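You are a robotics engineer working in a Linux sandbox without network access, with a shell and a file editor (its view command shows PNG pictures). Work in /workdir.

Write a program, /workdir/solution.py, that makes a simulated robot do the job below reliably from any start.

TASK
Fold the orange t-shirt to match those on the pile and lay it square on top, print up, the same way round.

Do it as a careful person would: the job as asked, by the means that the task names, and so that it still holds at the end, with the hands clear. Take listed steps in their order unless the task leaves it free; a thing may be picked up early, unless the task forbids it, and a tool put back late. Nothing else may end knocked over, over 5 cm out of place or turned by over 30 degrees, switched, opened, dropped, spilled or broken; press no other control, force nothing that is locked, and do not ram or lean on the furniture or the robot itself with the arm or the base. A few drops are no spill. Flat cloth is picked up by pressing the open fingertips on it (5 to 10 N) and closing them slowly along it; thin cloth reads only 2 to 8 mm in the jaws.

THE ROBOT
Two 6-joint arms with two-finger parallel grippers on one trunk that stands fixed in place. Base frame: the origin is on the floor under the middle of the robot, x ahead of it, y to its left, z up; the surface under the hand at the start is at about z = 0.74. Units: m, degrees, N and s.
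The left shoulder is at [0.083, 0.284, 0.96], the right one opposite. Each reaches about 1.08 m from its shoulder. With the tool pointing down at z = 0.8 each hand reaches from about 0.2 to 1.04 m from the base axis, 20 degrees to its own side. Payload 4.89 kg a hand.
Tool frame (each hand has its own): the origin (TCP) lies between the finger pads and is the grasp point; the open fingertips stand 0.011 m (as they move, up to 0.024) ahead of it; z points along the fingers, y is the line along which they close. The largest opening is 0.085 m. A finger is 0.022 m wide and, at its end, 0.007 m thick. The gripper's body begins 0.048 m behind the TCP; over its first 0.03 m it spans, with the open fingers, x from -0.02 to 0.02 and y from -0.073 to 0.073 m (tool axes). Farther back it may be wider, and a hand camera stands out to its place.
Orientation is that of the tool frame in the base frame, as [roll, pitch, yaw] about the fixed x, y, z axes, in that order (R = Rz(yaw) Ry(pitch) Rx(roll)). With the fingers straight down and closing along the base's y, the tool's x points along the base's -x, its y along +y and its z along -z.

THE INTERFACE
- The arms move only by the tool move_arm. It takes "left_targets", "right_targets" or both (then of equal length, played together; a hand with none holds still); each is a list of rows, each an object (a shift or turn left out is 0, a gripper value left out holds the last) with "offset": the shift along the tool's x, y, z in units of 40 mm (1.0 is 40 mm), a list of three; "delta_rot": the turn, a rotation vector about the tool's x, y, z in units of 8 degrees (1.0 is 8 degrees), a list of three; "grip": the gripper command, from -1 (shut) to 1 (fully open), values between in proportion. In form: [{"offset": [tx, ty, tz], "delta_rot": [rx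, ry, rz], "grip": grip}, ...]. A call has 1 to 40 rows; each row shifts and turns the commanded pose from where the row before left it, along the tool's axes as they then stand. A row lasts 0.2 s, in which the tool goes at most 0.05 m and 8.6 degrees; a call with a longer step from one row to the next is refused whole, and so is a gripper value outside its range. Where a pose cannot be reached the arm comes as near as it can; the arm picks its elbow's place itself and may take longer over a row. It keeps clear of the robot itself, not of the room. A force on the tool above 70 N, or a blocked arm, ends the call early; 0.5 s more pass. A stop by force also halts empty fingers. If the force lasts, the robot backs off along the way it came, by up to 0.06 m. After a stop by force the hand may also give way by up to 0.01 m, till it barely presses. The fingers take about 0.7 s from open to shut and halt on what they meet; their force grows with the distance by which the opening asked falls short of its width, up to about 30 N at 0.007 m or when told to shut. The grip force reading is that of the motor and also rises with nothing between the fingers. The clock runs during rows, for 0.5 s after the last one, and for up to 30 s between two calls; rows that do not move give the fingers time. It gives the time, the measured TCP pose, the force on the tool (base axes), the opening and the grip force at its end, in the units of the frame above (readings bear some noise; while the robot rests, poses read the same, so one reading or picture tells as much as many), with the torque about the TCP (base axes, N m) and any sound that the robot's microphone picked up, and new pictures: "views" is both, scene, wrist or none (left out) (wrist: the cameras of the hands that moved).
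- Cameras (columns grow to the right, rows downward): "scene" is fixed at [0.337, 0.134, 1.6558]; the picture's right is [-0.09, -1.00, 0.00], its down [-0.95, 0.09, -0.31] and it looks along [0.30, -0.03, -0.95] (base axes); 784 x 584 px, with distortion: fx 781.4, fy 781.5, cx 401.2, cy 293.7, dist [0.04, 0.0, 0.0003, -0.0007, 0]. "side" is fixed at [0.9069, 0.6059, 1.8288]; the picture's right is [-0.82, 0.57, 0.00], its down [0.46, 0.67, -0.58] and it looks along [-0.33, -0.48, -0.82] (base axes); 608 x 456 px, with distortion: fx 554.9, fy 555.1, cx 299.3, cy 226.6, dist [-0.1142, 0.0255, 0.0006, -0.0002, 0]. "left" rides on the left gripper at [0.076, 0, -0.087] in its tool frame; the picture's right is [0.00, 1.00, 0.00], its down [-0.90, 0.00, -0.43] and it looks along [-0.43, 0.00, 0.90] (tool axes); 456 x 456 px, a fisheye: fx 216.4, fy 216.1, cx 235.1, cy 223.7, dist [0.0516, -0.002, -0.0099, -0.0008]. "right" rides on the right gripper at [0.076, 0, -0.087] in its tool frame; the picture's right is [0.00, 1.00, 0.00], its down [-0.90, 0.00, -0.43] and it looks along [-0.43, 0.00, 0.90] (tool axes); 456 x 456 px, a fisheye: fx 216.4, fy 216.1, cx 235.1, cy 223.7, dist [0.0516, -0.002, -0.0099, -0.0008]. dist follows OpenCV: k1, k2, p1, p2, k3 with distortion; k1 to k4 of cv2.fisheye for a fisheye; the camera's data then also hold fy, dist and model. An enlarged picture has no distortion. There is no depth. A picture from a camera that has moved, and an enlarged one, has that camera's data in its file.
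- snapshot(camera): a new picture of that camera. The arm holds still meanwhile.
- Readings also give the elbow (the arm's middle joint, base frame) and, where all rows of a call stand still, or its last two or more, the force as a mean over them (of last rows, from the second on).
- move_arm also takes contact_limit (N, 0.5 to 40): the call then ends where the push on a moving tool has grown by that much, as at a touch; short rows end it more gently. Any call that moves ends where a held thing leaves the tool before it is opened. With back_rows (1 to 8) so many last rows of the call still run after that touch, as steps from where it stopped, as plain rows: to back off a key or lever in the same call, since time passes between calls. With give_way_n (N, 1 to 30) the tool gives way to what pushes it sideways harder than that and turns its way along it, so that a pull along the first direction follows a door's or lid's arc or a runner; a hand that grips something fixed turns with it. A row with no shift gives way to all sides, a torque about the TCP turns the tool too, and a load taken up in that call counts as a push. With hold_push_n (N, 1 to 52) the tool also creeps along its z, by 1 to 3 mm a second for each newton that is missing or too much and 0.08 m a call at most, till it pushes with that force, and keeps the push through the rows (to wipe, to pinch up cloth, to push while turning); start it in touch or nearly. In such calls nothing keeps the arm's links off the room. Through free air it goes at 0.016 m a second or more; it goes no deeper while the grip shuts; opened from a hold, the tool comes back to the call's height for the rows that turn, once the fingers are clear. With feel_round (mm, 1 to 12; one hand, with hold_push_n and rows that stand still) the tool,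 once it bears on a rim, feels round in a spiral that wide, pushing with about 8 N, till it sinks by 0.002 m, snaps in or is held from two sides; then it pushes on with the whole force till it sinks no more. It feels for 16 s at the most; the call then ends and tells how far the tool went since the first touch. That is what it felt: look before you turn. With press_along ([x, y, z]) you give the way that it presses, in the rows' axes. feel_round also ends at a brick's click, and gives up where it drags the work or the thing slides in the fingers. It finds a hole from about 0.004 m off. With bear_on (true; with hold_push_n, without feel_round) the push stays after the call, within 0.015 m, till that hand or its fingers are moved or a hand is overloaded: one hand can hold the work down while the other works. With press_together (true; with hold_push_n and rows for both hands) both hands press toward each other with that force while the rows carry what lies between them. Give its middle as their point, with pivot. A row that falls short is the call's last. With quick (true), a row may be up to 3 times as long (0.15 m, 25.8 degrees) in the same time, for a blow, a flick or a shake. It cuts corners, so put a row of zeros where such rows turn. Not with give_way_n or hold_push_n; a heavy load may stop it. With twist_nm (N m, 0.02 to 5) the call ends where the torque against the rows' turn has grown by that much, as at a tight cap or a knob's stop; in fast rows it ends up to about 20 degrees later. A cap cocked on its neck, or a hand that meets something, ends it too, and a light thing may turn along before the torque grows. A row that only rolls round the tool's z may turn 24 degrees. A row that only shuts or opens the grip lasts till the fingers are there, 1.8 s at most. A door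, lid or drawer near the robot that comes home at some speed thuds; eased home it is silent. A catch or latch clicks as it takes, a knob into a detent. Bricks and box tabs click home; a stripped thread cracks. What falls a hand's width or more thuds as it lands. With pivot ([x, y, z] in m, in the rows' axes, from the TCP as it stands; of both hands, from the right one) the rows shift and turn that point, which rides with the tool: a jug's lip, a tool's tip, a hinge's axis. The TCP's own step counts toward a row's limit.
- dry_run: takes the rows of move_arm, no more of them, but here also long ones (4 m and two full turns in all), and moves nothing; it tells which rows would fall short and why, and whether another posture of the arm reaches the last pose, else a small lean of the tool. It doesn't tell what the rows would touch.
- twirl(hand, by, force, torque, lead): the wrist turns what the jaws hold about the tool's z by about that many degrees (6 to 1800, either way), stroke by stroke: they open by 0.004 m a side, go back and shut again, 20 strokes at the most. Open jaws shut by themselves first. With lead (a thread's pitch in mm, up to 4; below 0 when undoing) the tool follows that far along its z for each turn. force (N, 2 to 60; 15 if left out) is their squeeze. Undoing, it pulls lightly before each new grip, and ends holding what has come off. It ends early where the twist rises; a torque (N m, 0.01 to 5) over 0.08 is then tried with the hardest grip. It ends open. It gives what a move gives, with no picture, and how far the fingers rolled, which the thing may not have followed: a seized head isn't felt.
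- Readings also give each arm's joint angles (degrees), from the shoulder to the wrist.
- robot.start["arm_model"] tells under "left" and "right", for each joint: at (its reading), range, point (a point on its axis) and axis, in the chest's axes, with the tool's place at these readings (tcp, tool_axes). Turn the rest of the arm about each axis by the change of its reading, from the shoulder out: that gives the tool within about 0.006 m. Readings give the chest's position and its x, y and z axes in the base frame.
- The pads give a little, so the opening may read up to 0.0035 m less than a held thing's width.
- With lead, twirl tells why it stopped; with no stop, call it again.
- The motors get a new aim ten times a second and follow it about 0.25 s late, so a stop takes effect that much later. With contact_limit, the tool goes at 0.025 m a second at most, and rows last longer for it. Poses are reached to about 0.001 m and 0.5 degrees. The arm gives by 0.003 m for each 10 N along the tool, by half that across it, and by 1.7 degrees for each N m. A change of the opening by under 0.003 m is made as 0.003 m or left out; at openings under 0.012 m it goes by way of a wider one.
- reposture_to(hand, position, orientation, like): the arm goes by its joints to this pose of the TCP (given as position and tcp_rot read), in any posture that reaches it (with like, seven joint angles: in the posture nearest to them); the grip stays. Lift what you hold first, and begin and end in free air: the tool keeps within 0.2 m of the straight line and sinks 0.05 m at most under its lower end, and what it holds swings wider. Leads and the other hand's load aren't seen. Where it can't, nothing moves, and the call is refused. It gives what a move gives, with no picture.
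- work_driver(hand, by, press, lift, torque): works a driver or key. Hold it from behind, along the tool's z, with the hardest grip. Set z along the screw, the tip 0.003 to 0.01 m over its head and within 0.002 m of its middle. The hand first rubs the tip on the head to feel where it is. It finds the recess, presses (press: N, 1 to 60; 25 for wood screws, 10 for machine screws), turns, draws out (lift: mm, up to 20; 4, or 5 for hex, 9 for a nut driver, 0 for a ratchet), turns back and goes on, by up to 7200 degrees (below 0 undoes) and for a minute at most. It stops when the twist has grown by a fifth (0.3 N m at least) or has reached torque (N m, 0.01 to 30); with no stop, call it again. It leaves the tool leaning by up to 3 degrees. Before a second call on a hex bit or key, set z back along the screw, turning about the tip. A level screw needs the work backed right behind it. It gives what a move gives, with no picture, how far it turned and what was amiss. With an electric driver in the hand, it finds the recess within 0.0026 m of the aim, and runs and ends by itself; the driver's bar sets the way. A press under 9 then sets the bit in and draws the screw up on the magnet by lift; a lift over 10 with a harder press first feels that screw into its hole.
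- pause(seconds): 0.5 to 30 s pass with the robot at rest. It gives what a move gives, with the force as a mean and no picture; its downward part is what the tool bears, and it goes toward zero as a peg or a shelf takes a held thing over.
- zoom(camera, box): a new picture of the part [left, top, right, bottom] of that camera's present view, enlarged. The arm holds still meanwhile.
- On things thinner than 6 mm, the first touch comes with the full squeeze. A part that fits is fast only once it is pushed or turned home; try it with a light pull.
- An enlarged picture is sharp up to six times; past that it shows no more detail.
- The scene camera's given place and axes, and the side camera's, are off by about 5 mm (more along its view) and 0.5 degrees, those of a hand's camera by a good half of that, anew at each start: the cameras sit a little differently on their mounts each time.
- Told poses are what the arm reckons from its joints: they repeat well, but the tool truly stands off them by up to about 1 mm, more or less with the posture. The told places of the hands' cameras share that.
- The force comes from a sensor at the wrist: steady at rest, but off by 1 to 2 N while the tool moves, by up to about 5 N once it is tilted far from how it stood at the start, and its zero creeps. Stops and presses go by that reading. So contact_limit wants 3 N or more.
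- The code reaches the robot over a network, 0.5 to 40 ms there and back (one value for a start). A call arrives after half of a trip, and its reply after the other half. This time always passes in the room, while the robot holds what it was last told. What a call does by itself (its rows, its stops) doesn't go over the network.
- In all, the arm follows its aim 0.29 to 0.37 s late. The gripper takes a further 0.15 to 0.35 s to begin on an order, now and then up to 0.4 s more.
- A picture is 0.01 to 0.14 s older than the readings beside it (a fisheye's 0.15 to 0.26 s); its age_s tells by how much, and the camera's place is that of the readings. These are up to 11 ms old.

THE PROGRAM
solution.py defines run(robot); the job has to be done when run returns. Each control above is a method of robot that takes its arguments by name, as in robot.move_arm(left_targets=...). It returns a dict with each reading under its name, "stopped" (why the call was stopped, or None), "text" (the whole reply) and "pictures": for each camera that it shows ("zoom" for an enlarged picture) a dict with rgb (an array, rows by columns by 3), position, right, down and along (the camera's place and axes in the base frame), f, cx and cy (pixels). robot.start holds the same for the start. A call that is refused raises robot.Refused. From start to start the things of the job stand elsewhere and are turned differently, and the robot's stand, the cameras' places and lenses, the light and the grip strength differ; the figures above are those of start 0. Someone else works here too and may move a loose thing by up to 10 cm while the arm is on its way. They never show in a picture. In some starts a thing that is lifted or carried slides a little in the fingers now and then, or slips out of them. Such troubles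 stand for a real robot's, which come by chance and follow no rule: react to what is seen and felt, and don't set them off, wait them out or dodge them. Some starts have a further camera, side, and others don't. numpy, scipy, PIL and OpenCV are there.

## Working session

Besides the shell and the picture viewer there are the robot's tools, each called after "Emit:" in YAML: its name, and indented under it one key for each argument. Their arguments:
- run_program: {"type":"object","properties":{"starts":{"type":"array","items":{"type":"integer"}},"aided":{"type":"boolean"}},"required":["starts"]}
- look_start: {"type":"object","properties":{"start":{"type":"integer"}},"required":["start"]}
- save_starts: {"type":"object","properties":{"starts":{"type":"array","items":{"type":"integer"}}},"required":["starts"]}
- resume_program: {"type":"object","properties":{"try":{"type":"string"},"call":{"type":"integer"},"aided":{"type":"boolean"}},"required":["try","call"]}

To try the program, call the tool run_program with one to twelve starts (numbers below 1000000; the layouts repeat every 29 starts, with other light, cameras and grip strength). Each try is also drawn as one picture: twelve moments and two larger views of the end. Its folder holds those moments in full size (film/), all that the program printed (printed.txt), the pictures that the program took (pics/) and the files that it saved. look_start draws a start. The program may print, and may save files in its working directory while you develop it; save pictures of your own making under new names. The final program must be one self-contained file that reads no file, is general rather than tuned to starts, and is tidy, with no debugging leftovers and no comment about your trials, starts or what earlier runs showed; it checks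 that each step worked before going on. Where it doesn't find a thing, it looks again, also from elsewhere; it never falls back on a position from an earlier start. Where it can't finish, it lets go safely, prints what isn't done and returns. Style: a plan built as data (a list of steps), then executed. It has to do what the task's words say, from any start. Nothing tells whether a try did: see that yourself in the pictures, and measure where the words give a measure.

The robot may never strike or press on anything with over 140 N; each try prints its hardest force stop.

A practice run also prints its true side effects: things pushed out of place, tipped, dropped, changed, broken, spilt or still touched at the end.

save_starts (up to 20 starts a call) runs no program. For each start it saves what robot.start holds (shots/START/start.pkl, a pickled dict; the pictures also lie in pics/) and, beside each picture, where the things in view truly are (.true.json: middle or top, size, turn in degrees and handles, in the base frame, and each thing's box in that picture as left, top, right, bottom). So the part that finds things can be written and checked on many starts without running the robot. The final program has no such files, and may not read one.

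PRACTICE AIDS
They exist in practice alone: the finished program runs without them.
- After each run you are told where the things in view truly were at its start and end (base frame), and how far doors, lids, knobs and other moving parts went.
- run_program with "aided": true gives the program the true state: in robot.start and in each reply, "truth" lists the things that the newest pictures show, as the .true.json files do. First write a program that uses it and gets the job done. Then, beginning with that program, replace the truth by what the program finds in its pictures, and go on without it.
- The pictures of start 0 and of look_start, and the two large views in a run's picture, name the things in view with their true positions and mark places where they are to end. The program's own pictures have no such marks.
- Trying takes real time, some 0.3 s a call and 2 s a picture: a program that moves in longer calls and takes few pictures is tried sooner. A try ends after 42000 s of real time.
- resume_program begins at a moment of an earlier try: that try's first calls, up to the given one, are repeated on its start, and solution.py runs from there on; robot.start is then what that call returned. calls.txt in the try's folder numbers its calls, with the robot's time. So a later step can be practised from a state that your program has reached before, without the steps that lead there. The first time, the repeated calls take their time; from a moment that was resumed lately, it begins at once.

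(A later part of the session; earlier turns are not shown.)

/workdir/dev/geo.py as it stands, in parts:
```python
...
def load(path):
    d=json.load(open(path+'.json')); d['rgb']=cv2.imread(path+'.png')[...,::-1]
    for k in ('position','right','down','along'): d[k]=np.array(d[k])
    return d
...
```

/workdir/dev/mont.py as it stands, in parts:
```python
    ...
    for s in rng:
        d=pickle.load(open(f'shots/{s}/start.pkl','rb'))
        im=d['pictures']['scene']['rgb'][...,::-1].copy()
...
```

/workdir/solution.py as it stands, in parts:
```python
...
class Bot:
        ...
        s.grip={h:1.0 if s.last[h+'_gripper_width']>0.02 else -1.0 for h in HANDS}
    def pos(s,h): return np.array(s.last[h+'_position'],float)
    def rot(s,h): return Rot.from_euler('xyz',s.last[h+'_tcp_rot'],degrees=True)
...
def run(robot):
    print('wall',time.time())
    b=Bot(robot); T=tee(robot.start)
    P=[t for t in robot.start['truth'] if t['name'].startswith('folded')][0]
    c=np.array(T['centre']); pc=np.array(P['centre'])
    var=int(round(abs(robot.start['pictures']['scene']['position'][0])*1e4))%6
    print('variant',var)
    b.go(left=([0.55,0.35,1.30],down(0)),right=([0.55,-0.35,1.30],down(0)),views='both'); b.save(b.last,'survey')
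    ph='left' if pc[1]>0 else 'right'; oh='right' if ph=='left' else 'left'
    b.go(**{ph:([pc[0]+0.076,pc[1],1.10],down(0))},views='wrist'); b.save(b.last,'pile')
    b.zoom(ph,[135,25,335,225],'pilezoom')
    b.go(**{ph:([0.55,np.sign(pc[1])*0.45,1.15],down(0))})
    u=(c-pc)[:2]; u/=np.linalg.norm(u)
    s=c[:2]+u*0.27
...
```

View /workdir/view/a.jpg

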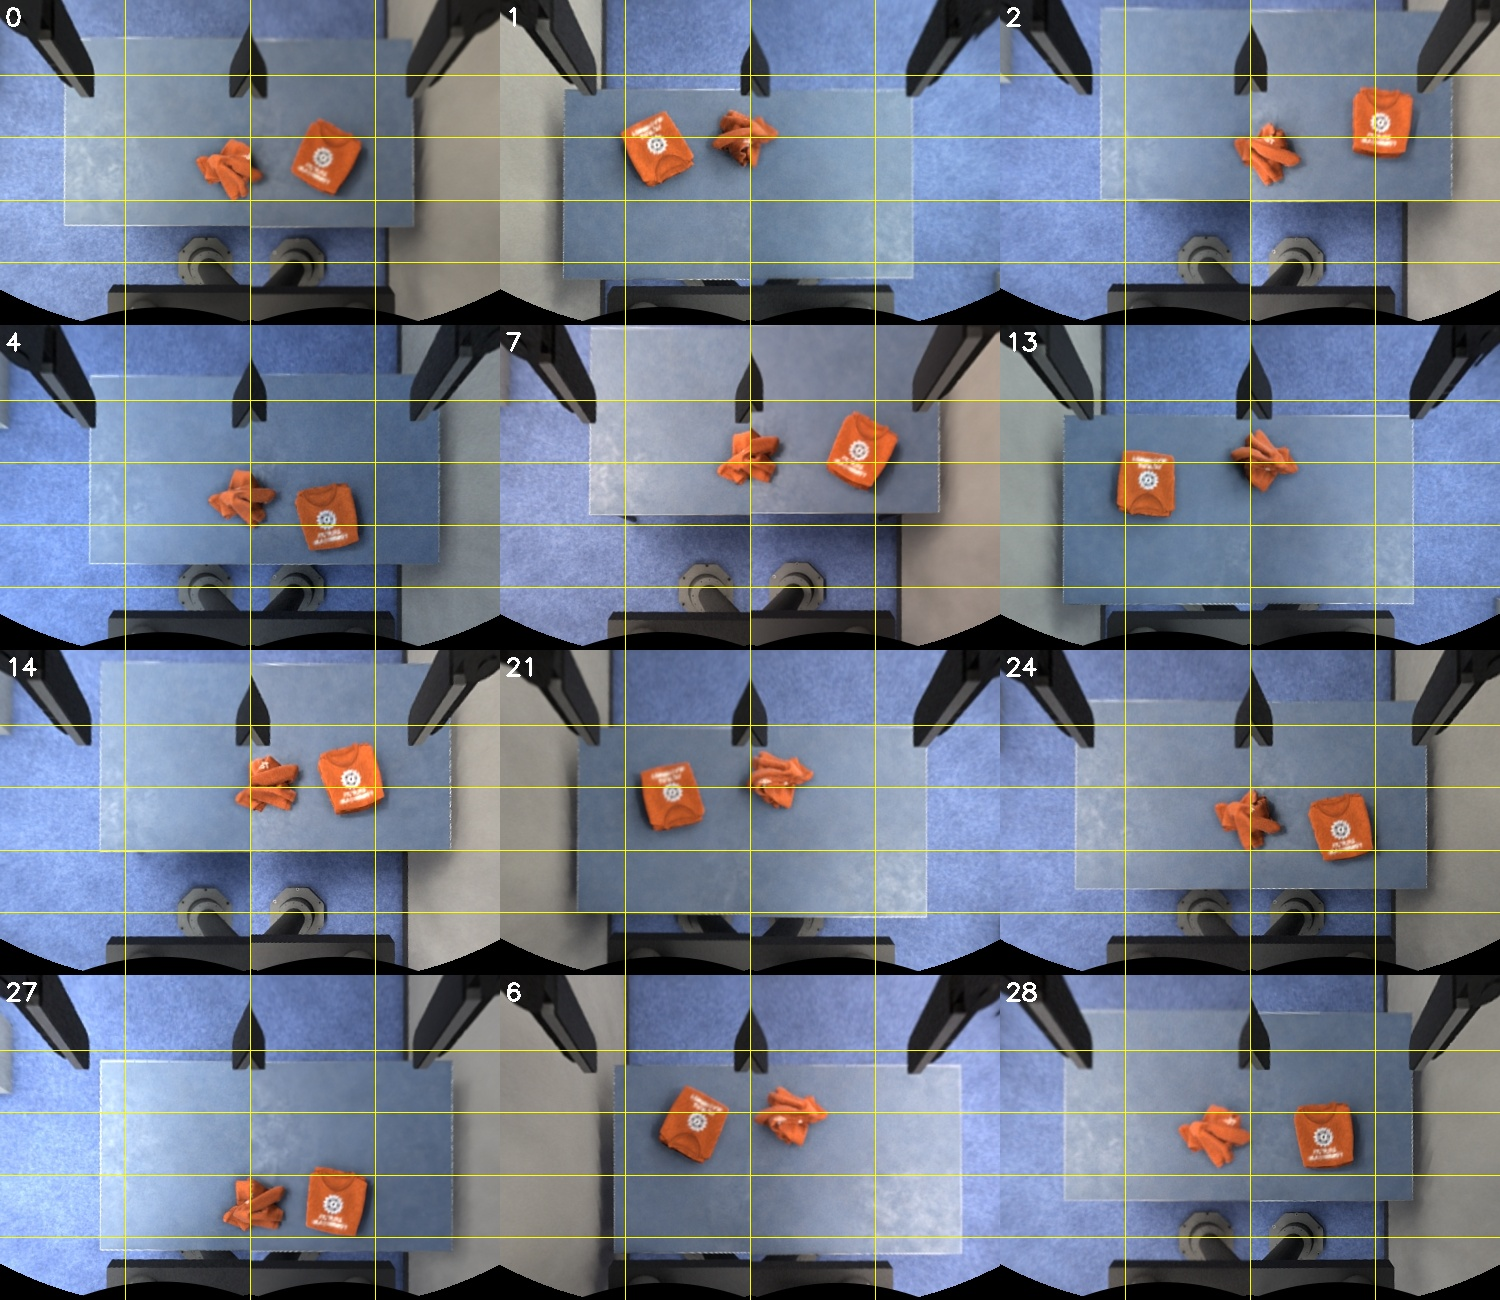

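```bash
cd /workdir; grep -m1 touch runs/004_start2/printed.txt; cat > dev/lib1.py <<'E'
import numpy as np, cv2, pickle, time, json
from scipy.spatial.transform import Rotation as Rot
HANDS=('left','right'); SIDE={'left':1,'right':-1}; OTHER={'left':'right','right':'left'}
LOG=open('log.txt','w')
def log(*a): print(*a,file=LOG,flush=True)
DOWN=Rot.from_matrix(np.diag([-1.,1,-1]))
def down(yaw=0.0,tilt=0.0,az=None):
    r=Rot.from_euler('z',yaw,degrees=True)*DOWN
    az=np.radians(yaw if az is None else az)
    return Rot.from_rotvec(np.radians(tilt)*np.array([np.sin(az),-np.cos(az),0]))*r
def ext(w): return np.interp(w,[0,.02,.04,.06,.085],[.0242,.0243,.0228,.019,.011])
def gcmd(w): return float(np.clip(w/0.0425-1,-1,1))
def unit(v): return np.asarray(v,float)/np.linalg.norm(v)
class Bot:
    def __init__(s,robot):
        s.r=robot; s.last=robot.start; s.n=0; s.t0=time.time(); s.k=0
        s.cmd={h:(s.pos(h),s.rot(h)) for h in HANDS}; s.hist=[]
        s.truth={t['name']:t for t in (robot.start.get('truth') or [])[::-1]}
    def pos(s,h): return np.array(s.last[h+'_position'],float)
    def rot(s,h): return Rot.from_euler('xyz',s.last[h+'_tcp_rot'],degrees=True)
    def tee(s): return s.truth['orange t-shirt']
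    def corners(s): return np.array(s.tee()['own_corners'])
    def took(s,d,tag):
        s.n+=1
        for t in (d.get('truth') or [])[::-1]: s.truth[t['name']]=t
    def note(s,tag=''):
        l=s.last
        log(f"#{s.n} [{time.time()-s.t0:6.1f}] t={l['time']:.1f} {tag} stop={l['stopped']}")
        for h in HANDS: log('    ',h,l[h+'_position'],l[h+'_tcp_rot'],'F',l[h+'_wrist_force'],'w',l[h+'_gripper_width'],l[h+'_grasp_force'],'err',np.round((s.pos(h)-s.cmd[h][0])*1e3,1))
        for x in l['text'].split('\n'):
            if not x.startswith(('left','right','chest','time')): log('     >',x[:300])
        if 'orange t-shirt' in s.truth: t=s.tee(); log('     tee',t['own_corners'],t['neck'],t['lies_open'],t['top_z'])
    def go(s,*legs,tag='',**kw):
        """leg: dict(left=(p,r,w), right=..., step=, n=)"""
        hs=[h for h in HANDS if any(h in l for l in legs)]
        rows={h:[] for h in hs}; cur={h:s.cmd[h] for h in hs}
        for l in legs:
            T={}; n=l.get('n',1)
            for h in hs:
                t=list(l.get(h,()))+[None]*3
                p=cur[h][0] if t[0] is None else np.array(t[0],float); r=cur[h][1] if t[1] is None else t[1]
                rv=(cur[h][1].inv()*r).as_rotvec(); T[h]=(p,r,rv,t[2])
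                if 'n' not in l: n=max(n,int(np.ceil(np.linalg.norm(p-cur[h][0])/l.get('step',0.048)-1e-6)),int(np.ceil(np.degrees(np.linalg.norm(rv))/l.get('turn',8.4))))
            for h in hs:
                p,r,rv,w=T[h]; p0,r0=cur[h]
                for i in range(n):
                    ri=r0*Rot.from_rotvec(rv*i/n)
                    row={'offset':(ri.inv().apply((p-p0)/n)/0.04).tolist(),'delta_rot':(np.degrees(rv/n)/8).tolist()}
                    if w is not None: row['grip']=gcmd(w)
                    rows[h].append(row)
                cur[h]=(p,r)
        N=len(rows[hs[0]])
        for i in range(0,N,40):
            k=dict(kw)
            if i+40<N: k.pop('views',None)
            a={h+'_targets':rows[h][i:i+40] for h in hs}
            s.last=s.r.move_arm(**a,**k); s.took(s.last,tag)
            s.hist.append((a,k,{x:y for x,y in s.last.items() if x!='pictures'}))
            if s.last['stopped']: break
        s.cmd.update(cur); s.note(tag)
        for h in hs:
            if s.last['stopped'] or np.linalg.norm(s.pos(h)-s.cmd[h][0])>0.012: s.cmd[h]=(s.pos(h),s.rot(h))
        pickle.dump(s.hist,open('hist.pkl','wb'))
        return s.last
    def snap(s,cam):
        if cam=='side' and 'side' not in s.r.start['pictures']: return
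        d=s.r.snapshot(camera=cam); s.took(d,''); log(f'#{s.n} snap',cam); return d['pictures'][cam]
    def zoom(s,cam,box):
        d=s.r.zoom(camera=cam,box=[int(x) for x in box]); s.took(d,''); log(f'#{s.n} zoom',cam); return d['pictures']['zoom']
    def yaw(s,h):
        y=s.cmd[h][1].apply([0,1,0]); return np.degrees(np.arctan2(-y[0],y[1]))
E
cat > dev/e3.py <<'E'
KEYS=__KEYS__
ZT=0.74
def close_yaw(d,pref=0):
    a=np.degrees(np.arctan2(d[1],d[0]))-90
    return (a-pref+90)%180-90+pref
def pinch(b,h,k,d,mode,tag='pinch',pref=None):
    w,depth,how=mode
    r=down(close_yaw(d,-25*SIDE[h] if pref is None else pref)); z=ZT+ext(w)-depth
    P=lambda zz:[k[0],k[1],zz]
    up=max(0.86,min(b.cmd[h][0][2],0.9))
    if how=='plain':
        b.go({h:(P(up),r,w)},{h:(P(z+0.012),)},{h:(P(z),)},{h:()},tag=tag+' down')
        b.go({h:(None,None,0)},tag=tag+' shut')
    elif how=='chain':
        b.go({h:(P(up),r,w)},{h:(P(z+0.012),)},{h:(P(z),)},{h:()},{h:(None,None,0)},{h:(P(z+0.04),)},tag=tag+' chain')
    elif how=='two':
        b.go({h:(P(up),r,w)},{h:(P(z+0.012),)},{h:(P(z),)},{h:()},{h:(None,None,0.013)},tag=tag+' half')
        b.go({h:(P(ZT+0.0247),None,0)},{h:(None,None,0)},tag=tag+' shut')
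def look(b,h,c,z=1.25):
    b.go({h:([c[0]+0.05,c[1],z],down(0),0.085)},views='both',tag='look')
    b.zoom(h,[85,0,385,300]); b.snap('side')
def run(robot):
    b=Bot(robot); v=KEYS[str(round(float(robot.start['pictures']['scene']['position'][0]),4))]
    log('variant',v)
    c=np.array(b.tee()['centre']); pc=np.array(b.truth['folded orange t-shirt']['centre'])
    A='right' if pc[1]>0 else 'left'; B=OTHER[A]; s=SIDE[A]
    xc=v['xc']; mode=v['mode']; yc=pc[1]+s*0.5
    k3=b.corners()[3]; e1=unit((k3-c)[:2]); e2=np.array([-e1[1],e1[0]])
    if v.get('up'):
        b.go({A:([0.5,s*0.45,1.15],down(0,115))},views='wrist'); b.go({A:([0.5,s*0.45,1.1],down(0,0))})
    k=c[:2]+e1*v['first'][0]+e2*v['first'][1]; d=unit(c[:2]-k)
    b.go({B:([0.5,-s*0.35,1.1],down(0))})
    pinch(b,A,k,d,mode)
    H,F=A,B
    for cyc in range(v['cycles']):
        sh=SIDE[H]; y0=yc-sh*0.13
        top=[xc,y0,1.40]
        b.go({H:(b.cmd[H][0]+[0,0,0.12],)},{H:(top,down(0,50,-sh*25))},{H:()},views='both',tag='lift')
        b.snap('side')
        if v.get('shake'):
            t=np.array(top)
            b.go(*[{H:(t+[0,0,dz],),'n':1} for dz in (-0.1,0,-0.1,0,0,0)],quick=True,views='scene',tag='shake')
        C=b.corners(); i=int(np.argmin(C[:,2])); D=np.linalg.norm(C[i]-b.pos(H)); log('lowest',i,'D',D)
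        b.go({H:([xc,y0,ZT+D],)},{H:([xc,y0+sh*0.36,ZT+D-0.33],down(0,20,-sh*25)),F:([xc+0.05,y0-sh*0.1,1.08],down(0),mode[0])},views='both',tag='trail')
        b.snap('side')
        C=b.corners(); d=unit((b.pos(H)-C[i])[:2])
        pinch(b,F,C[i][:2]+d*0.012,d,mode)
        if cyc<v['cycles']-1:
            b.go({H:(b.cmd[H][0]+[0,sh*0.05,-0.08],),F:(b.cmd[F][0]+[0,0,0.1],)},{H:(None,None,0.05)},{H:([0.5,yc+sh*0.4,1.1],down(0))},tag='handover')
            H,F=F,H
    held={h:int(np.argmin(np.linalg.norm(b.corners()-b.pos(h),axis=1))) for h in HANDS}; log('held',held)
    W=D-0.025
    def both(x,z,W,tilt=0,y=yc): return {h:([x,y+SIDE[h]*W/2,z],down(v['yaw']*SIDE[h],tilt,-SIDE[h]*15 if tilt else 0)) for h in HANDS}
    b.go({F:(b.cmd[F][0]+[0,0,0.1],)},both(xc+0.15,1.17,W,20),{A:()},views='both',tag='diag')
    b.snap('side')
    b.go(both(xc+0.15,1.02,W,20),both(xc-0.15,0.80,W),views='both',tag='laid')
    want=v['want']
    keep=[h for h in HANDS if (held[h]<2)==(want=='hem')]
    keep=keep[0] if keep else B
    free=OTHER[keep]; j=held[keep]^1
    b.go({free:(b.cmd[free][0]-[0,0,0.02],None,0.05)},{free:(None,None,0.05)},{free:(b.cmd[free][0]+[0,0,0.1],)},tag='drop')
    look(b,free,[xc,yc+SIDE[free]*0.05])
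    C=b.corners(); cen=np.array(b.tee()['centre']); d=unit((cen-C[j])[:2]); W0=np.linalg.norm(C[j]-C[held[keep]]); log('W0',W0)
    pinch(b,free,C[j][:2]+d*0.014,d,mode)
    W0=max(W0-0.02,0.25)
    b.go({h:(b.cmd[h][0]+[0,0,0.1],) for h in HANDS},both(xc+0.17,1.30,W0,35),views='both',tag='hang')
    b.go(both(xc+0.17,1.30,W0+0.22,35),contact_limit=3,views='both',tag='stretch')
    b.snap('side')
    W=np.linalg.norm(b.pos('left')-b.pos('right'))-0.008; C=b.corners(); L=1.30-min(C[:,2].min(),b.tee()['neck'][2]); log('W',W,'L',L)
    if v.get('fling'):
        b.go({**both(xc-0.05,1.30,W,35)},{**both(xc+0.17,1.22,W,35),'n':2},{**both(xc+0.17,1.10,W,35),'n':1},{**both(xc-0.05,0.90,W,20),'n':3,'turn':20},{**both(xc-0.25,0.80,W),'n':4},quick=True,views='both',tag='fling')
    else:
        b.go(both(xc+0.22,ZT+L,W,35),both(xc-0.10,ZT+0.16,W,15),both(xc-0.27,0.78,W),views='both',tag='flat')
    b.go({h:(None,None,0.04) for h in HANDS},{h:(b.cmd[h][0]+[0,0,0.1],) for h in HANDS},{B:([0.45,-s*0.45,1.1],)},tag='release')
    look(b,A,[xc,yc],1.3)
    b.go({A:([0.45,s*0.6,1.2],)},views='scene'); b.snap('side')
E
python3 - <<'E'
import pickle, numpy as np, json
# heap tips in the heap frame
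c=np.array([0.629,0.073]); k=np.array([0.67,0.213]); e1=(k-c)/np.linalg.norm(k-c); e2=np.array([-e1[1],e1[0]])
hf=lambda p,inn=0.014:[round(float(x),4) for x in (lambda q:(q@e1,q@e2))((np.array(p)-c)*(1-inn/np.linalg.norm(np.array(p)-c)))]
SL=hf([0.67,0.213],0.012); HEM=hf([0.5,0.076]); T2=hf([0.749,0.074]); T3=hf([0.598,-0.057],0.02)
V={
 0:dict(xc=0.68,mode=(0.04,0.001,'plain'),first=SL,cycles=1,want='hem',yaw=0,up=1),
 4:dict(xc=0.62,mode=(0.03,0.0,'plain'),first=SL,cycles=1,want='hem',yaw=0,shake=1),
 12:dict(xc=0.62,mode=(0.03,0.001,'chain'),first=SL,cycles=1,want='hem',yaw=0,fling=1),
 24:dict(xc=0.63,mode=(0.035,0.001,'two'),first=SL,cycles=1,want='hem',yaw=0,shake=1,fling=1),
 27:dict(xc=0.58,mode=(0.022,0.0,'plain'),first=SL,cycles=1,want='sleeve',yaw=0),
 26:dict(xc=0.62,mode=(0.04,0.0,'chain'),first=SL,cycles=1,want='sleeve',yaw=0,shake=1,fling=1),
 13:dict(xc=0.58,mode=(0.03,-0.001,'chain'),first=SL,cycles=1,want='hem',yaw=0),
 1:dict(xc=0.58,mode=(0.03,0.001,'two'),first=SL,cycles=1,want='sleeve',yaw=0),
 17:dict(xc=0.60,mode=(0.03,0.0,'chain'),first=HEM,cycles=2,want='hem',yaw=0),
 20:dict(xc=0.60,mode=(0.03,0.0,'chain'),first=T2,cycles=2,want='hem',yaw=0,shake=1),
 21:dict(xc=0.58,mode=(0.03,0.0,'chain'),first=T3,cycles=2,want='hem',yaw=0),
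 22:dict(xc=0.58,mode=(0.02,0.0,'chain'),first=HEM,cycles=2,want='hem',yaw=0,shake=1),
}
K={}
for s,v in V.items():
    d=pickle.load(open(f'shots/{s}/start.pkl','rb')); K[str(round(float(d['pictures']['scene']['position'][0]),4))]=v
assert len(K)==len(V)
open('solution.py','w').write(open('dev/lib1.py').read()+open('dev/e3.py').read().replace('__KEYS__',repr(K)))
print(list(V))
E
cat > dev/fake0.py <<'E'
"""Kinematics-only stand-in, to catch typos before a real try."""
import pickle, json, numpy as np, sys, importlib.util, os
from scipy.spatial.transform import Rotation as Rot
class Fake:
    class Refused(Exception): pass
    def __init__(s,n):
        s.start=pickle.load(open(f'/workdir/shots/{n}/start.pkl','rb'))
        th=[]
        for c in ('scene','left','right','side'): th+=json.load(open(f'/workdir/shots/{n}/pics/000_{c}.true.json'))['things']
        s.start['truth']=th; s.d=dict(s.start); s.worst=0
    def move_arm(s,left_targets=None,right_targets=None,quick=False,**k):
        d=dict(s.d)
        for h,rows in (('left',left_targets),('right',right_targets)):
            if not rows: continue
            assert len(rows)<=40
            p=np.array(d[h+'_position']); r=Rot.from_euler('xyz',d[h+'_tcp_rot'],degrees=True)
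            for x in rows:
                o=np.array(x.get('offset',[0,0,0]))*0.04; t=np.array(x.get('delta_rot',[0,0,0]))*8
                m=3 if quick else 1
                assert np.linalg.norm(o)<=0.05*m and (np.linalg.norm(t)<=8.6*m or (abs(t[:2]).max()<1e-6 and abs(t[2])<=24)),(o,t)
                p=p+r.apply(o); r=r*Rot.from_rotvec(t,degrees=True)
                e=reach(h,p,r)
                if e>0.81: print('  far',h,p.round(2),round(e,3))
            d[h+'_position']=p.round(4).tolist(); d[h+'_tcp_rot']=r.as_euler('xyz',degrees=True).round(1).tolist()
            n=len(rows)
        d['time']+=n*0.2+0.5; s.d=d; return d
    def snapshot(s,camera): return s.d
    def zoom(s,camera,box): return {**s.d,'pictures':{'zoom':s.start['pictures'][camera]}}
    def pause(s,seconds): return s.d
def reach(h,p,r):
    sg=1 if h=='left' else -1
    z=r.apply([0,0,1]); w=p-0.242*z-[0.06,sg*0.42,0.96]
    rho=np.hypot(*w[:2]); a=np.arctan2(w[1],w[0])+sg*np.arcsin(min(1,0.134/rho))
    e=np.array([np.cos(a),np.sin(a),0]); n=np.array([-e[1],e[0],0])
    x=np.cross(z,n); x/=np.linalg.norm(x)
    q=w-0.0997*x
    return np.hypot(q@e,q[2])
if __name__=='__main__':
    os.makedirs('/tmp/f',exist_ok=True); os.chdir('/tmp/f')
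    for n in sys.argv[1:]:
        sp=importlib.util.spec_from_file_location('sol','/workdir/solution.py'); m=importlib.util.module_from_spec(sp); sp.loader.exec_module(m)
        f=Fake(int(n)); m.run(f); print(n,f.d['time'])
E
python3 dev/fake0.py 0 4 12 24 27 26 13 1 17 20 21 22 | awk '/far/{c++; l=$0; if(substr($NF,1)>m){m=$NF; ml=$0}; next}{print $0, c, ml; c=0; m=0; ml=""}'
```

```text
[  32.4] t=14.3 touch stop=stopped in row 2 (left hand): the force on the tool changed by as much as was asked; the commanded pose now lies on the row's line, as far along as the tool got
[0, 4, 12, 24, 27, 26, 13, 1, 17, 20, 21, 22]
0 53.50000000000001 8   far right [0.85 0.07 1.3 ] 0.854
4 47.0 1   far right [0.79 0.07 1.3 ] 0.811
12 44.2 0 
24 48.2 1   far left [0.68 0.14 1.3 ] 0.811
27 46.900000000000006 3   far right [0.63 0.11 1.25] 0.855
26 45.5 8   far right [0.67 0.19 1.25] 0.924
13 45.4 0 
1 47.30000000000001 0 
17 61.000000000000014 12   far right [0.6  0.35 1.51] 0.943
20 62.60000000000001 18   far right [0.6  0.37 1.48] 0.941
21 58.40000000000001 8   far left [ 0.58 -0.31  1.47] 0.885
22 62.60000000000001 0 
```

Emit:
run_program:
  starts: [0,4,12,24,27,26,13,1,17,20,21,22]
  aided: true

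```text
start 0: the program ran to its end; ended at 72 s after 30 calls; force stops 0; side effects: none; picture: runs/005_start0/film.png
truly, at the start (base frame, m): orange t-shirt middle [0.629, 0.073, 0.766], its own corners (two of the hem, then the upper outer ends) [[0.57, 0.067, 0.746], [0.609, 0.104, 0.742], [0.629, 0.038, 0.741], [0.67, 0.213, 0.747]], the middle of its top edge [0.679, 0.098, 0.742], 21% lying open; folded orange t-shirt middle [0.668, -0.303, 0.792], turned -117.0 degrees; folded orange t-shirt middle [0.674, -0.298, 0.771], turned -116.0 degrees; folded orange t-shirt middle [0.667, -0.3, 0.75], turned -118.0 degrees
truly, at the end (base frame, m): orange t-shirt middle [0.487, 0.283, 0.751], its own corners (two of the hem, then the upper outer ends) [[0.402, 0.317, 0.761], [0.41, 0.093, 0.742], [0.611, 0.312, 0.745], [0.65, 0.308, 0.744]], the middle of its top edge [0.596, 0.34, 0.759], 30% lying open; folded orange t-shirt middle [0.668, -0.303, 0.792], turned -117.0 degrees; folded orange t-shirt middle [0.674, -0.298, 0.771], turned -116.0 degrees; folded orange t-shirt middle [0.667, -0.3, 0.75], turned -118.0 degrees

start 4: the program ran to its end; ended at 66 s after 29 calls; force stops 0; side effects: none; picture: runs/005_start4/film.png
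truly, at the start (base frame, m): orange t-shirt middle [0.617, 0.024, 0.766], its own corners (two of the hem, then the upper outer ends) [[0.562, 0.0, 0.746], [0.588, 0.047, 0.742], [0.627, -0.009, 0.741], [0.614, 0.17, 0.747]], the middle of its top edge [0.657, 0.063, 0.742], 20% lying open; folded orange t-shirt middle [0.536, -0.309, 0.792], turned -78.0 degrees; folded orange t-shirt middle [0.542, -0.297, 0.771], turned -77.0 degrees; folded orange t-shirt middle [0.538, -0.305, 0.75], turned -79.0 degrees
truly, at the end (base frame, m): orange t-shirt middle [0.427, 0.267, 0.755], its own corners (two of the hem, then the upper outer ends) [[0.36, 0.298, 0.77], [0.381, 0.057, 0.741], [0.547, 0.317, 0.766], [0.602, 0.381, 0.753]], the middle of its top edge [0.485, 0.326, 0.744], 30% lying open; folded orange t-shirt middle [0.536, -0.309, 0.792], turned -78.0 degrees; folded orange t-shirt middle [0.542, -0.297, 0.771], turned -77.0 degrees; folded orange t-shirt middle [0.538, -0.305, 0.75], turned -79.0 degrees

start 12: the program ran to its end; ended at 55 s after 25 calls; force stops 0; side effects: none; picture: runs/005_start12/film.png
truly, at the start (base frame, m): orange t-shirt middle [0.555, 0.023, 0.766], its own corners (two of the hem, then the upper outer ends) [[0.495, 0.025, 0.746], [0.539, 0.056, 0.742], [0.55, -0.012, 0.741], [0.614, 0.156, 0.747]], the middle of its top edge [0.607, 0.041, 0.742], 20% lying open; folded orange t-shirt middle [0.605, -0.363, 0.792], turned -59.0 degrees; folded orange t-shirt middle [0.606, -0.357, 0.771], turned -58.0 degrees; folded orange t-shirt middle [0.605, -0.365, 0.75], turned -60.0 degrees
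truly, at the end (base frame, m): orange t-shirt middle [0.436, 0.086, 0.754], its own corners (two of the hem, then the upper outer ends) [[0.394, 0.252, 0.742], [0.498, 0.014, 0.742], [0.504, 0.145, 0.75], [0.665, 0.06, 0.747]], the middle of its top edge [0.451, 0.209, 0.746], 32% lying open; folded orange t-shirt middle [0.605, -0.363, 0.792], turned -59.0 degrees; folded orange t-shirt middle [0.606, -0.357, 0.771], turned -58.0 degrees; folded orange t-shirt middle [0.605, -0.365, 0.75], turned -60.0 degrees

start 24: the program crashed; ended at 64 s after 21 calls; force stops 0; side effects: show tee is still touched; picture: runs/005_start24/film.png
truly, at the start (base frame, m): orange t-shirt middle [0.631, 0.002, 0.766], its own corners (two of the hem, then the upper outer ends) [[0.571, 0.003, 0.746], [0.614, 0.035, 0.742], [0.627, -0.033, 0.741], [0.688, 0.136, 0.747]], the middle of its top edge [0.683, 0.021, 0.742], 21% lying open; folded orange t-shirt middle [0.591, -0.357, 0.792], turned -76.0 degrees; folded orange t-shirt middle [0.596, -0.346, 0.771], turned -75.0 degrees; folded orange t-shirt middle [0.593, -0.353, 0.75], turned -78.0 degrees
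truly, at the end (base frame, m): orange t-shirt middle [0.744, -0.097, 1.008], its own corners (two of the hem, then the upper outer ends) [[0.73, -0.17, 0.915], [0.743, -0.131, 1.065], [0.762, -0.145, 1.008], [0.758, -0.064, 0.763]], the middle of its top edge [0.791, -0.075, 0.914], 11% lying open
Traceback (most recent call last):
  File "solution.py", line 138, in run
    b.go(both(xc+0.17,1.30,W0+0.22,35),contact_limit=3,views='both',tag='stretch')
    ~~~~^^^^^^^^^^^^^^^^^^^^^^^^^^^^^^^^^^^^^^^^^^^^^^^^^^^^^^^^^^^^^^^^^^^^^^^^^^
  File "solution.py", line 57, in go
    s.last=s.r.move_arm(**a,**k); s.took(s.last,tag)
           ~~~~~~~~~~~~^^^^^^^^^
Refused: the controller broke the call off; the robot may have moved

start 27: the program ran to its end; ended at 64 s after 28 calls; force stops 0; side effects: none; picture: runs/005_start27/film.png
truly, at the start (base frame, m): orange t-shirt middle [0.392, -0.023, 0.766], its own corners (two of the hem, then the upper outer ends) [[0.35, -0.066, 0.746], [0.356, -0.012, 0.742], [0.414, -0.049, 0.741], [0.331, 0.111, 0.747]], the middle of its top edge [0.413, 0.029, 0.742], 20% lying open; folded orange t-shirt middle [0.406, -0.336, 0.792], turned -99.0 degrees; folded orange t-shirt middle [0.411, -0.339, 0.771], turned -98.0 degrees; folded orange t-shirt middle [0.404, -0.346, 0.75], turned -101.0 degrees
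truly, at the end (base frame, m): orange t-shirt middle [0.41, 0.173, 0.747], its own corners (two of the hem, then the upper outer ends) [[0.645, 0.285, 0.749], [0.521, -0.004, 0.755], [0.3, -0.079, 0.758], [0.343, 0.446, 0.752]], the middle of its top edge [0.384, 0.174, 0.746], 63% lying open; folded orange t-shirt middle [0.406, -0.336, 0.792], turned -99.0 degrees; folded orange t-shirt middle [0.411, -0.339, 0.771], turned -98.0 degrees; folded orange t-shirt middle [0.404, -0.346, 0.75], turned -101.0 degrees

start 26: the program ran to its end; ended at 62 s after 26 calls; force stops 0; side effects: none; picture: runs/005_start26/film.png
truly, at the start (base frame, m): orange t-shirt middle [0.556, 0.1, 0.766], its own corners (two of the hem, then the upper outer ends) [[0.51, 0.061, 0.746], [0.521, 0.114, 0.742], [0.575, 0.071, 0.741], [0.511, 0.239, 0.747]], the middle of its top edge [0.583, 0.148, 0.742], 20% lying open; folded orange t-shirt middle [0.593, -0.257, 0.792], turned -64.0 degrees; folded orange t-shirt middle [0.596, -0.251, 0.771], turned -63.0 degrees; folded orange t-shirt middle [0.594, -0.259, 0.75], turned -66.0 degrees
truly, at the end (base frame, m): orange t-shirt middle [0.466, 0.246, 0.746], its own corners (two of the hem, then the upper outer ends) [[0.698, 0.395, 0.751], [0.675, 0.068, 0.741], [0.375, -0.005, 0.753], [0.366, 0.512, 0.756]], the middle of its top edge [0.44, 0.255, 0.746], 72% lying open; folded orange t-shirt middle [0.593, -0.257, 0.792], turned -64.0 degrees; folded orange t-shirt middle [0.596, -0.251, 0.771], turned -63.0 degrees; folded orange t-shirt middle [0.594, -0.259, 0.75], turned -66.0 degrees

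start 13: the program ran to its end; ended at 61 s after 25 calls; force stops 0; side effects: none; picture: runs/005_start13/film.png
truly, at the start (base frame, m): orange t-shirt middle [0.755, -0.04, 0.766], its own corners (two of the hem, then the upper outer ends) [[0.815, -0.031, 0.746], [0.777, -0.07, 0.742], [0.754, -0.005, 0.741], [0.72, -0.182, 0.747]], the middle of its top edge [0.707, -0.067, 0.742], 20% lying open; folded orange t-shirt middle [0.657, 0.411, 0.792], turned 86.0 degrees; folded orange t-shirt middle [0.653, 0.408, 0.771], turned 87.0 degrees; folded orange t-shirt middle [0.659, 0.416, 0.75], turned 85.0 degrees
truly, at the end (base frame, m): orange t-shirt middle [0.401, -0.035, 0.75], its own corners (two of the hem, then the upper outer ends) [[0.309, -0.306, 0.745], [0.49, -0.073, 0.766], [0.422, 0.175, 0.756], [0.521, -0.131, 0.741]], the middle of its top edge [0.512, 0.073, 0.749], 48% lying open; folded orange t-shirt middle [0.657, 0.411, 0.792], turned 86.0 degrees; folded orange t-shirt middle [0.653, 0.408, 0.771], turned 87.0 degrees; folded orange t-shirt middle [0.659, 0.416, 0.75], turned 85.0 degrees

start 1: the program ran to its end; ended at 60 s after 28 calls; force stops 0; side effects: none; picture: runs/005_start1/film.png
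truly, at the start (base frame, m): orange t-shirt middle [0.744, 0.036, 0.766], its own corners (two of the hem, then the upper outer ends) [[0.796, 0.067, 0.746], [0.776, 0.017, 0.742], [0.73, 0.068, 0.741], [0.766, -0.108, 0.747]], the middle of its top edge [0.71, -0.007, 0.742], 20% lying open; folded orange t-shirt middle [0.693, 0.375, 0.792], turned 119.0 degrees; folded orange t-shirt middle [0.692, 0.369, 0.771], turned 120.0 degrees; folded orange t-shirt middle [0.693, 0.377, 0.75], turned 118.0 degrees
truly, at the end (base frame, m): orange t-shirt middle [0.412, -0.088, 0.746], its own corners (two of the hem, then the upper outer ends) [[0.6, -0.283, 0.749], [0.653, 0.058, 0.75], [0.32, 0.159, 0.751], [0.381, -0.278, 0.75]], the middle of its top edge [0.388, -0.077, 0.746], 70% lying open; folded orange t-shirt middle [0.693, 0.375, 0.792], turned 119.0 degrees; folded orange t-shirt middle [0.692, 0.369, 0.771], turned 120.0 degrees; folded orange t-shirt middle [0.693, 0.377, 0.75], turned 118.0 degrees

start 17: the program crashed; ended at 28 s after 7 calls; force stops 0; side effects: show tee is still touched; picture: runs/005_start17/film.png
truly, at the start (base frame, m): orange t-shirt middle [0.568, -0.011, 0.766], its own corners (two of the hem, then the upper outer ends) [[0.509, -0.018, 0.746], [0.547, 0.02, 0.742], [0.569, -0.046, 0.741], [0.607, 0.13, 0.747]], the middle of its top edge [0.617, 0.015, 0.742], 20% lying open; folded orange t-shirt middle [0.511, -0.285, 0.792], turned -77.0 degrees; folded orange t-shirt middle [0.517, -0.274, 0.771], turned -76.0 degrees; folded orange t-shirt middle [0.513, -0.281, 0.75], turned -79.0 degrees
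truly, at the end (base frame, m): orange t-shirt middle [0.615, 0.225, 0.77], its own corners (two of the hem, then the upper outer ends) [[0.679, 0.419, 0.829], [0.701, 0.392, 0.742], [0.674, 0.138, 0.741], [0.595, 0.08, 0.787]], the middle of its top edge [0.588, 0.085, 0.742], 28% lying open
Traceback (most recent call last):
  File "solution.py", line 118, in run
    pinch(b,F,C[i][:2]+d*0.012,d,mode)
    ~~~~~^^^^^^^^^^^^^^^^^^^^^^^^^^^^^
  File "solution.py", line 86, in pinch
    b.go({h:(P(up),r,w)},{h:(P(z+0.012),)},{h:(P(z),)},{h:()},{h:(None,None,0)},{h:(P(z+0.04),)},tag=tag+' chain')
    ~~~~^^^^^^^^^^^^^^^^^^^^^^^^^^^^^^^^^^^^^^^^^^^^^^^^^^^^^^^^^^^^^^^^^^^^^^^^^^^^^^^^^^^^^^^^^^^^^^^^^^^^^^^^^^
  File "solution.py", line 57, in go
    s.last=s.r.move_arm(**a,**k); s.took(s.last,tag)
           ~~~~~~~~~~~~^^^^^^^^^
Refused: the controller broke the call off; the robot may have moved

start 20: the program ran to its end; ended at 81 s after 33 calls; force stops 0; side effects: none; picture: runs/005_start20/film.png
truly, at the start (base frame, m): orange t-shirt middle [0.532, 0.077, 0.766], its own corners (two of the hem, then the upper outer ends) [[0.48, 0.049, 0.746], [0.502, 0.098, 0.742], [0.546, 0.045, 0.741], [0.517, 0.223, 0.747]], the middle of its top edge [0.569, 0.12, 0.742], 21% lying open; folded orange t-shirt middle [0.626, -0.259, 0.792], turned -69.0 degrees; folded orange t-shirt middle [0.629, -0.253, 0.771], turned -68.0 degrees; folded orange t-shirt middle [0.627, -0.258, 0.75], turned -70.0 degrees
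truly, at the end (base frame, m): orange t-shirt middle [0.454, 0.316, 0.746], its own corners (two of the hem, then the upper outer ends) [[0.552, 0.131, 0.748], [0.345, 0.119, 0.724], [0.472, 0.321, 0.756], [0.68, 0.383, 0.742]], the middle of its top edge [0.541, 0.37, 0.746], 50% lying open; folded orange t-shirt middle [0.626, -0.259, 0.792], turned -69.0 degrees; folded orange t-shirt middle [0.629, -0.253, 0.771], turned -68.0 degrees; folded orange t-shirt middle [0.627, -0.258, 0.75], turned -70.0 degrees

start 21: the program crashed; ended at 24 s after 7 calls; force stops 0; side effects: show tee is still touched; picture: runs/005_start21/film.png
truly, at the start (base frame, m): orange t-shirt middle [0.779, -0.101, 0.766], its own corners (two of the hem, then the upper outer ends) [[0.831, -0.071, 0.746], [0.811, -0.12, 0.742], [0.765, -0.069, 0.741], [0.8, -0.245, 0.747]], the middle of its top edge [0.745, -0.144, 0.742], 21% lying open; folded orange t-shirt middle [0.7, 0.32, 0.792], turned 105.0 degrees; folded orange t-shirt middle [0.695, 0.309, 0.771], turned 106.0 degrees; folded orange t-shirt middle [0.698, 0.316, 0.75], turned 103.0 degrees
truly, at the end (base frame, m): orange t-shirt middle [0.611, -0.252, 0.772], its own corners (two of the hem, then the upper outer ends) [[0.653, -0.152, 0.746], [0.675, -0.322, 0.775], [0.582, -0.243, 0.788], [0.617, -0.133, 0.741]], the middle of its top edge [0.637, -0.139, 0.782], 22% lying open
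Traceback (most recent call last):
  File "solution.py", line 118, in run
    pinch(b,F,C[i][:2]+d*0.012,d,mode)
    ~~~~~^^^^^^^^^^^^^^^^^^^^^^^^^^^^^
  File "solution.py", line 86, in pinch
    b.go({h:(P(up),r,w)},{h:(P(z+0.012),)},{h:(P(z),)},{h:()},{h:(None,None,0)},{h:(P(z+0.04),)},tag=tag+' chain')
    ~~~~^^^^^^^^^^^^^^^^^^^^^^^^^^^^^^^^^^^^^^^^^^^^^^^^^^^^^^^^^^^^^^^^^^^^^^^^^^^^^^^^^^^^^^^^^^^^^^^^^^^^^^^^^^
  File "solution.py", line 57, in go
    s.last=s.r.move_arm(**a,**k); s.took(s.last,tag)
           ~~~~~~~~~~~~^^^^^^^^^
Refused: the controller broke the call off; the robot may have moved

start 22: the program ran to its end; ended at 88 s after 33 calls; force stops 0; side effects: none; picture: runs/005_start22/film.png
truly, at the start (base frame, m): orange t-shirt middle [0.744, -0.046, 0.766], its own corners (two of the hem, then the upper outer ends) [[0.8, -0.025, 0.746], [0.771, -0.071, 0.742], [0.735, -0.012, 0.741], [0.739, -0.192, 0.747]], the middle of its top edge [0.702, -0.082, 0.742], 21% lying open; folded orange t-shirt middle [0.72, 0.418, 0.792], turned 113.0 degrees; folded orange t-shirt middle [0.717, 0.412, 0.771], turned 114.0 degrees
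truly, at the end (base frame, m): orange t-shirt middle [0.544, -0.075, 0.749], its own corners (two of the hem, then the upper outer ends) [[0.38, -0.171, 0.746], [0.315, 0.068, 0.752], [0.683, 0.06, 0.743], [0.664, -0.292, 0.757]], the middle of its top edge [0.745, -0.031, 0.742], 74% lying open; folded orange t-shirt middle [0.72, 0.418, 0.792], turned 113.0 degrees; folded orange t-shirt middle [0.717, 0.412, 0.771], turned 114.0 degrees; folded orange t-shirt middle [0.719, 0.419, 0.75], turned 111.0 degrees
```

```bash
cd /workdir; cat > dev/sheet.py <<'E'
import sys,glob,cv2,numpy as np,os
sys.path.insert(0,'/workdir/dev')
def sheet(files,out,cols=5,w=380,h=290):
    ims=[]
    for f in files:
        im=cv2.imread(f); s=min(w/im.shape[1],h/im.shape[0]); im=cv2.resize(im,None,fx=s,fy=s,interpolation=cv2.INTER_AREA)
        o=np.zeros((h,w,3),'u1'); o[:im.shape[0],:im.shape[1]]=im[:h,:w]
        t=f.split('/'); cv2.putText(o,[x for x in t if 'start' in x][-1].split('start')[-1]+' '+t[-1][:-4],(3,16),0,.55,(0,255,255),2); ims.append(o)
    while len(ims)%cols: ims.append(ims[0]*0)
    cv2.imwrite(out,np.vstack([np.hstack(ims[i:i+cols]) for i in range(0,len(ims),cols)]),[1,85])
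if __name__=='__main__':
    fs=[]
    for p in sys.argv[2:]: fs+=sorted(glob.glob(p))
    sheet(fs,'/workdir/view/a.jpg',int(sys.argv[1]))
E
grep -v '^     [lr]' runs/005_start26/log.txt | cut -c1-200; for s in 17 21 24; do tail -4 runs/005_start$s/log.txt | cut -c1-200; tail -2 runs/005_start$s/calls.txt; done; python3 dev/sheet.py 5 $(for s in 0 4 12 27 26 13 1 20 22; do ls runs/005_start$s/pics/*zoom.png; done)
```

```text
variant {'xc': 0.62, 'mode': (0.04, 0.0, 'chain'), 'first': [0.1339, 0.0], 'cycles': 1, 'want': 'sleeve', 'yaw': 0, 'shake': 1, 'fling': 1}
#1 [   3.9] t=1.8  stop=None
     tee [[0.51, 0.061, 0.746], [0.521, 0.114, 0.742], [0.575, 0.071, 0.741], [0.511, 0.239, 0.747]] [0.583, 0.148, 0.742] 0.2 0.82
#2 [ 157.2] t=5.6 pinch chain stop=None
     tee [[0.507, 0.072, 0.746], [0.52, 0.116, 0.742], [0.573, 0.075, 0.741], [0.509, 0.226, 0.782]] [0.587, 0.158, 0.742] 0.21 0.819
#3 [ 347.4] t=9.3 lift stop=None
     tee [[0.596, 0.144, 0.989], [0.603, 0.079, 0.832], [0.659, 0.124, 0.878], [0.631, 0.106, 1.383]] [0.574, 0.149, 1.141] 0.11 1.394
#4 snap side
#5 [ 412.8] t=11.2 shake stop=None
     tee [[0.602, 0.158, 0.989], [0.604, 0.115, 0.826], [0.662, 0.144, 0.877], [0.63, 0.106, 1.383]] [0.578, 0.163, 1.143] 0.1 1.394
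lowest 1 D 0.5745228803102624
#6 [ 554.1] t=15.4 trail stop=None
     tee [[0.607, 0.26, 0.742], [0.598, 0.113, 0.742], [0.661, 0.151, 0.741], [0.621, 0.469, 0.963]] [0.628, 0.408, 0.742] 0.38 0.973
#7 snap side
#8 [ 807.3] t=21.1 pinch chain stop=None
     tee [[0.603, 0.25, 0.742], [0.599, 0.125, 0.774], [0.662, 0.15, 0.741], [0.622, 0.469, 0.964]] [0.625, 0.408, 0.742] 0.37 0.974
held {'left': 3, 'right': 1}
#9 [ 964.9] t=24.1 diag stop=None
     tee [[0.776, 0.11, 1.025], [0.78, -0.025, 1.144], [0.82, 0.099, 0.852], [0.773, 0.51, 1.149]] [0.797, 0.35, 0.944] 0.23 1.172
#10 snap side
#11 [1132.0] t=27.3 laid stop=None
     tee [[0.534, 0.102, 0.746], [0.472, -0.027, 0.773], [0.782, 0.11, 0.751], [0.466, 0.514, 0.78]] [0.673, 0.362, 0.742] 0.68 0.797
#12 [1220.1] t=29.2 drop stop=None
     tee [[0.502, 0.192, 0.742], [0.535, 0.244, 0.765], [0.734, 0.122, 0.75], [0.466, 0.517, 0.78]] [0.7, 0.403, 0.742] 0.61 0.793
#13 [1320.4] t=31.5 look stop=None
     tee [[0.502, 0.192, 0.742], [0.535, 0.243, 0.763], [0.734, 0.122, 0.75], [0.465, 0.518, 0.779]] [0.7, 0.403, 0.742] 0.61 0.793
#14 zoom right
#15 snap side
W0 0.4788381772582466
#16 [1651.8] t=39.9 pinch chain stop=None
     tee [[0.502, 0.19, 0.742], [0.538, 0.237, 0.763], [0.723, 0.131, 0.783], [0.465, 0.517, 0.78]] [0.701, 0.392, 0.743] 0.61 0.793
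#17 [1810.2] t=44.3 hang stop=None
     tee [[0.836, 0.372, 0.897], [0.787, 0.062, 0.901], [0.8, 0.015, 1.284], [0.797, 0.47, 1.281]] [0.874, 0.235, 1.174] 0.22 1.297
#18 [1887.3] t=46.6 stretch stop=stopped in row 2 (left hand): the force on the tool changed by as much as was asked; the commanded pose now lies on the row's line, as far along as the tool got
     > stopped in row 2 (left hand): the force on the tool changed by as much as was asked; the commanded pose now lies on the row's line, as far along as the tool got
     tee [[0.829, 0.37, 0.922], [0.792, 0.067, 0.918], [0.799, -0.017, 1.284], [0.797, 0.502, 1.28]] [0.853, 0.237, 1.223] 0.19 1.297
#19 snap side
W 0.5163016498162103 L 0.382
#20 [2013.4] t=50.3 fling stop=None
     tee [[0.692, 0.394, 0.75], [0.686, 0.067, 0.741], [0.37, -0.015, 0.782], [0.366, 0.501, 0.78]] [0.438, 0.237, 0.746] 0.69 0.793
#21 [2074.1] t=55.0 release stop=None
     tee [[0.698, 0.395, 0.751], [0.675, 0.068, 0.741], [0.375, -0.005, 0.753], [0.366, 0.512, 0.756]] [0.44, 0.255, 0.746] 0.72 0.77
#22 [2083.9] t=58.1 look stop=None
     tee [[0.698, 0.395, 0.751], [0.675, 0.068, 0.741], [0.375, -0.005, 0.753], [0.366, 0.512, 0.756]] [0.44, 0.255, 0.746] 0.72 0.77
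#23 zoom left
#24 snap side
#25 [2094.4] t=61.5  stop=None
     tee [[0.698, 0.395, 0.751], [0.675, 0.068, 0.741], [0.375, -0.005, 0.753], [0.366, 0.512, 0.756]] [0.44, 0.255, 0.746] 0.72 0.77
#26 snap side
     left [0.6002, 0.4449, 0.9059] [-171.3, 18.0, -178.6] F [-0.6, -0.5, -0.1] w 0.0032 4.3 err [ 0.2 -0.1 -0.5]
     right [0.6494, -0.0145, 1.0802] [180.0, -0.1, -180.0] F [0.3, -0.1, -1.0] w 0.0296 0.1 err [-0.6  0.5  0.2]
     tee [[0.678, 0.417, 0.827], [0.701, 0.392, 0.742], [0.674, 0.131, 0.741], [0.588, 0.077, 0.789]] [0.586, 0.085, 0.742] 0.28 0.896
#6 snap side
5 18.7 s move_arm
6 18.8 s snapshot
     left [0.6306, 0.0505, 1.0806] [-179.7, -0.1, -179.9] F [-0.2, 0.1, 0.8] w 0.0299 0.0 err [0.6 0.5 0.6]
     right [0.5795, -0.4106, 0.8888] [171.0, 18.1, 178.7] F [0.6, 0.3, -0.4] w 0.0036 20.7 err [-0.5 -0.6 -0.1]
     tee [[0.651, -0.152, 0.746], [0.677, -0.32, 0.779], [0.578, -0.251, 0.794], [0.615, -0.135, 0.741]] [0.644, -0.126, 0.771] 0.22 0.882
#6 snap side
5 14.8 s move_arm
6 14.8 s snapshot
#20 [1932.0] t=42.5 hang stop=None
     left [0.6771, -0.1632, 0.8951] [-178.6, 2.0, -140.1] F [0.1, -0.2, 0.8] w 0.0 20.6 err [-122.9 -431.2 -404.9]
     right [0.4952, -0.13, 0.919] [179.7, 1.7, 179.8] F [0.0, -0.4, -0.9] w 0.0037 24.6 err [-304.8 -148.  -381. ]
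     tee [[0.632, -0.207, 0.742], [0.502, -0.173, 0.782], [0.57, -0.214, 0.741], [0.634, -0.04, 0.744]] [0.697, -0.153, 0.759] 0.2 0.91
19 41.0 s move_arm
20 42.5 s move_arm
```

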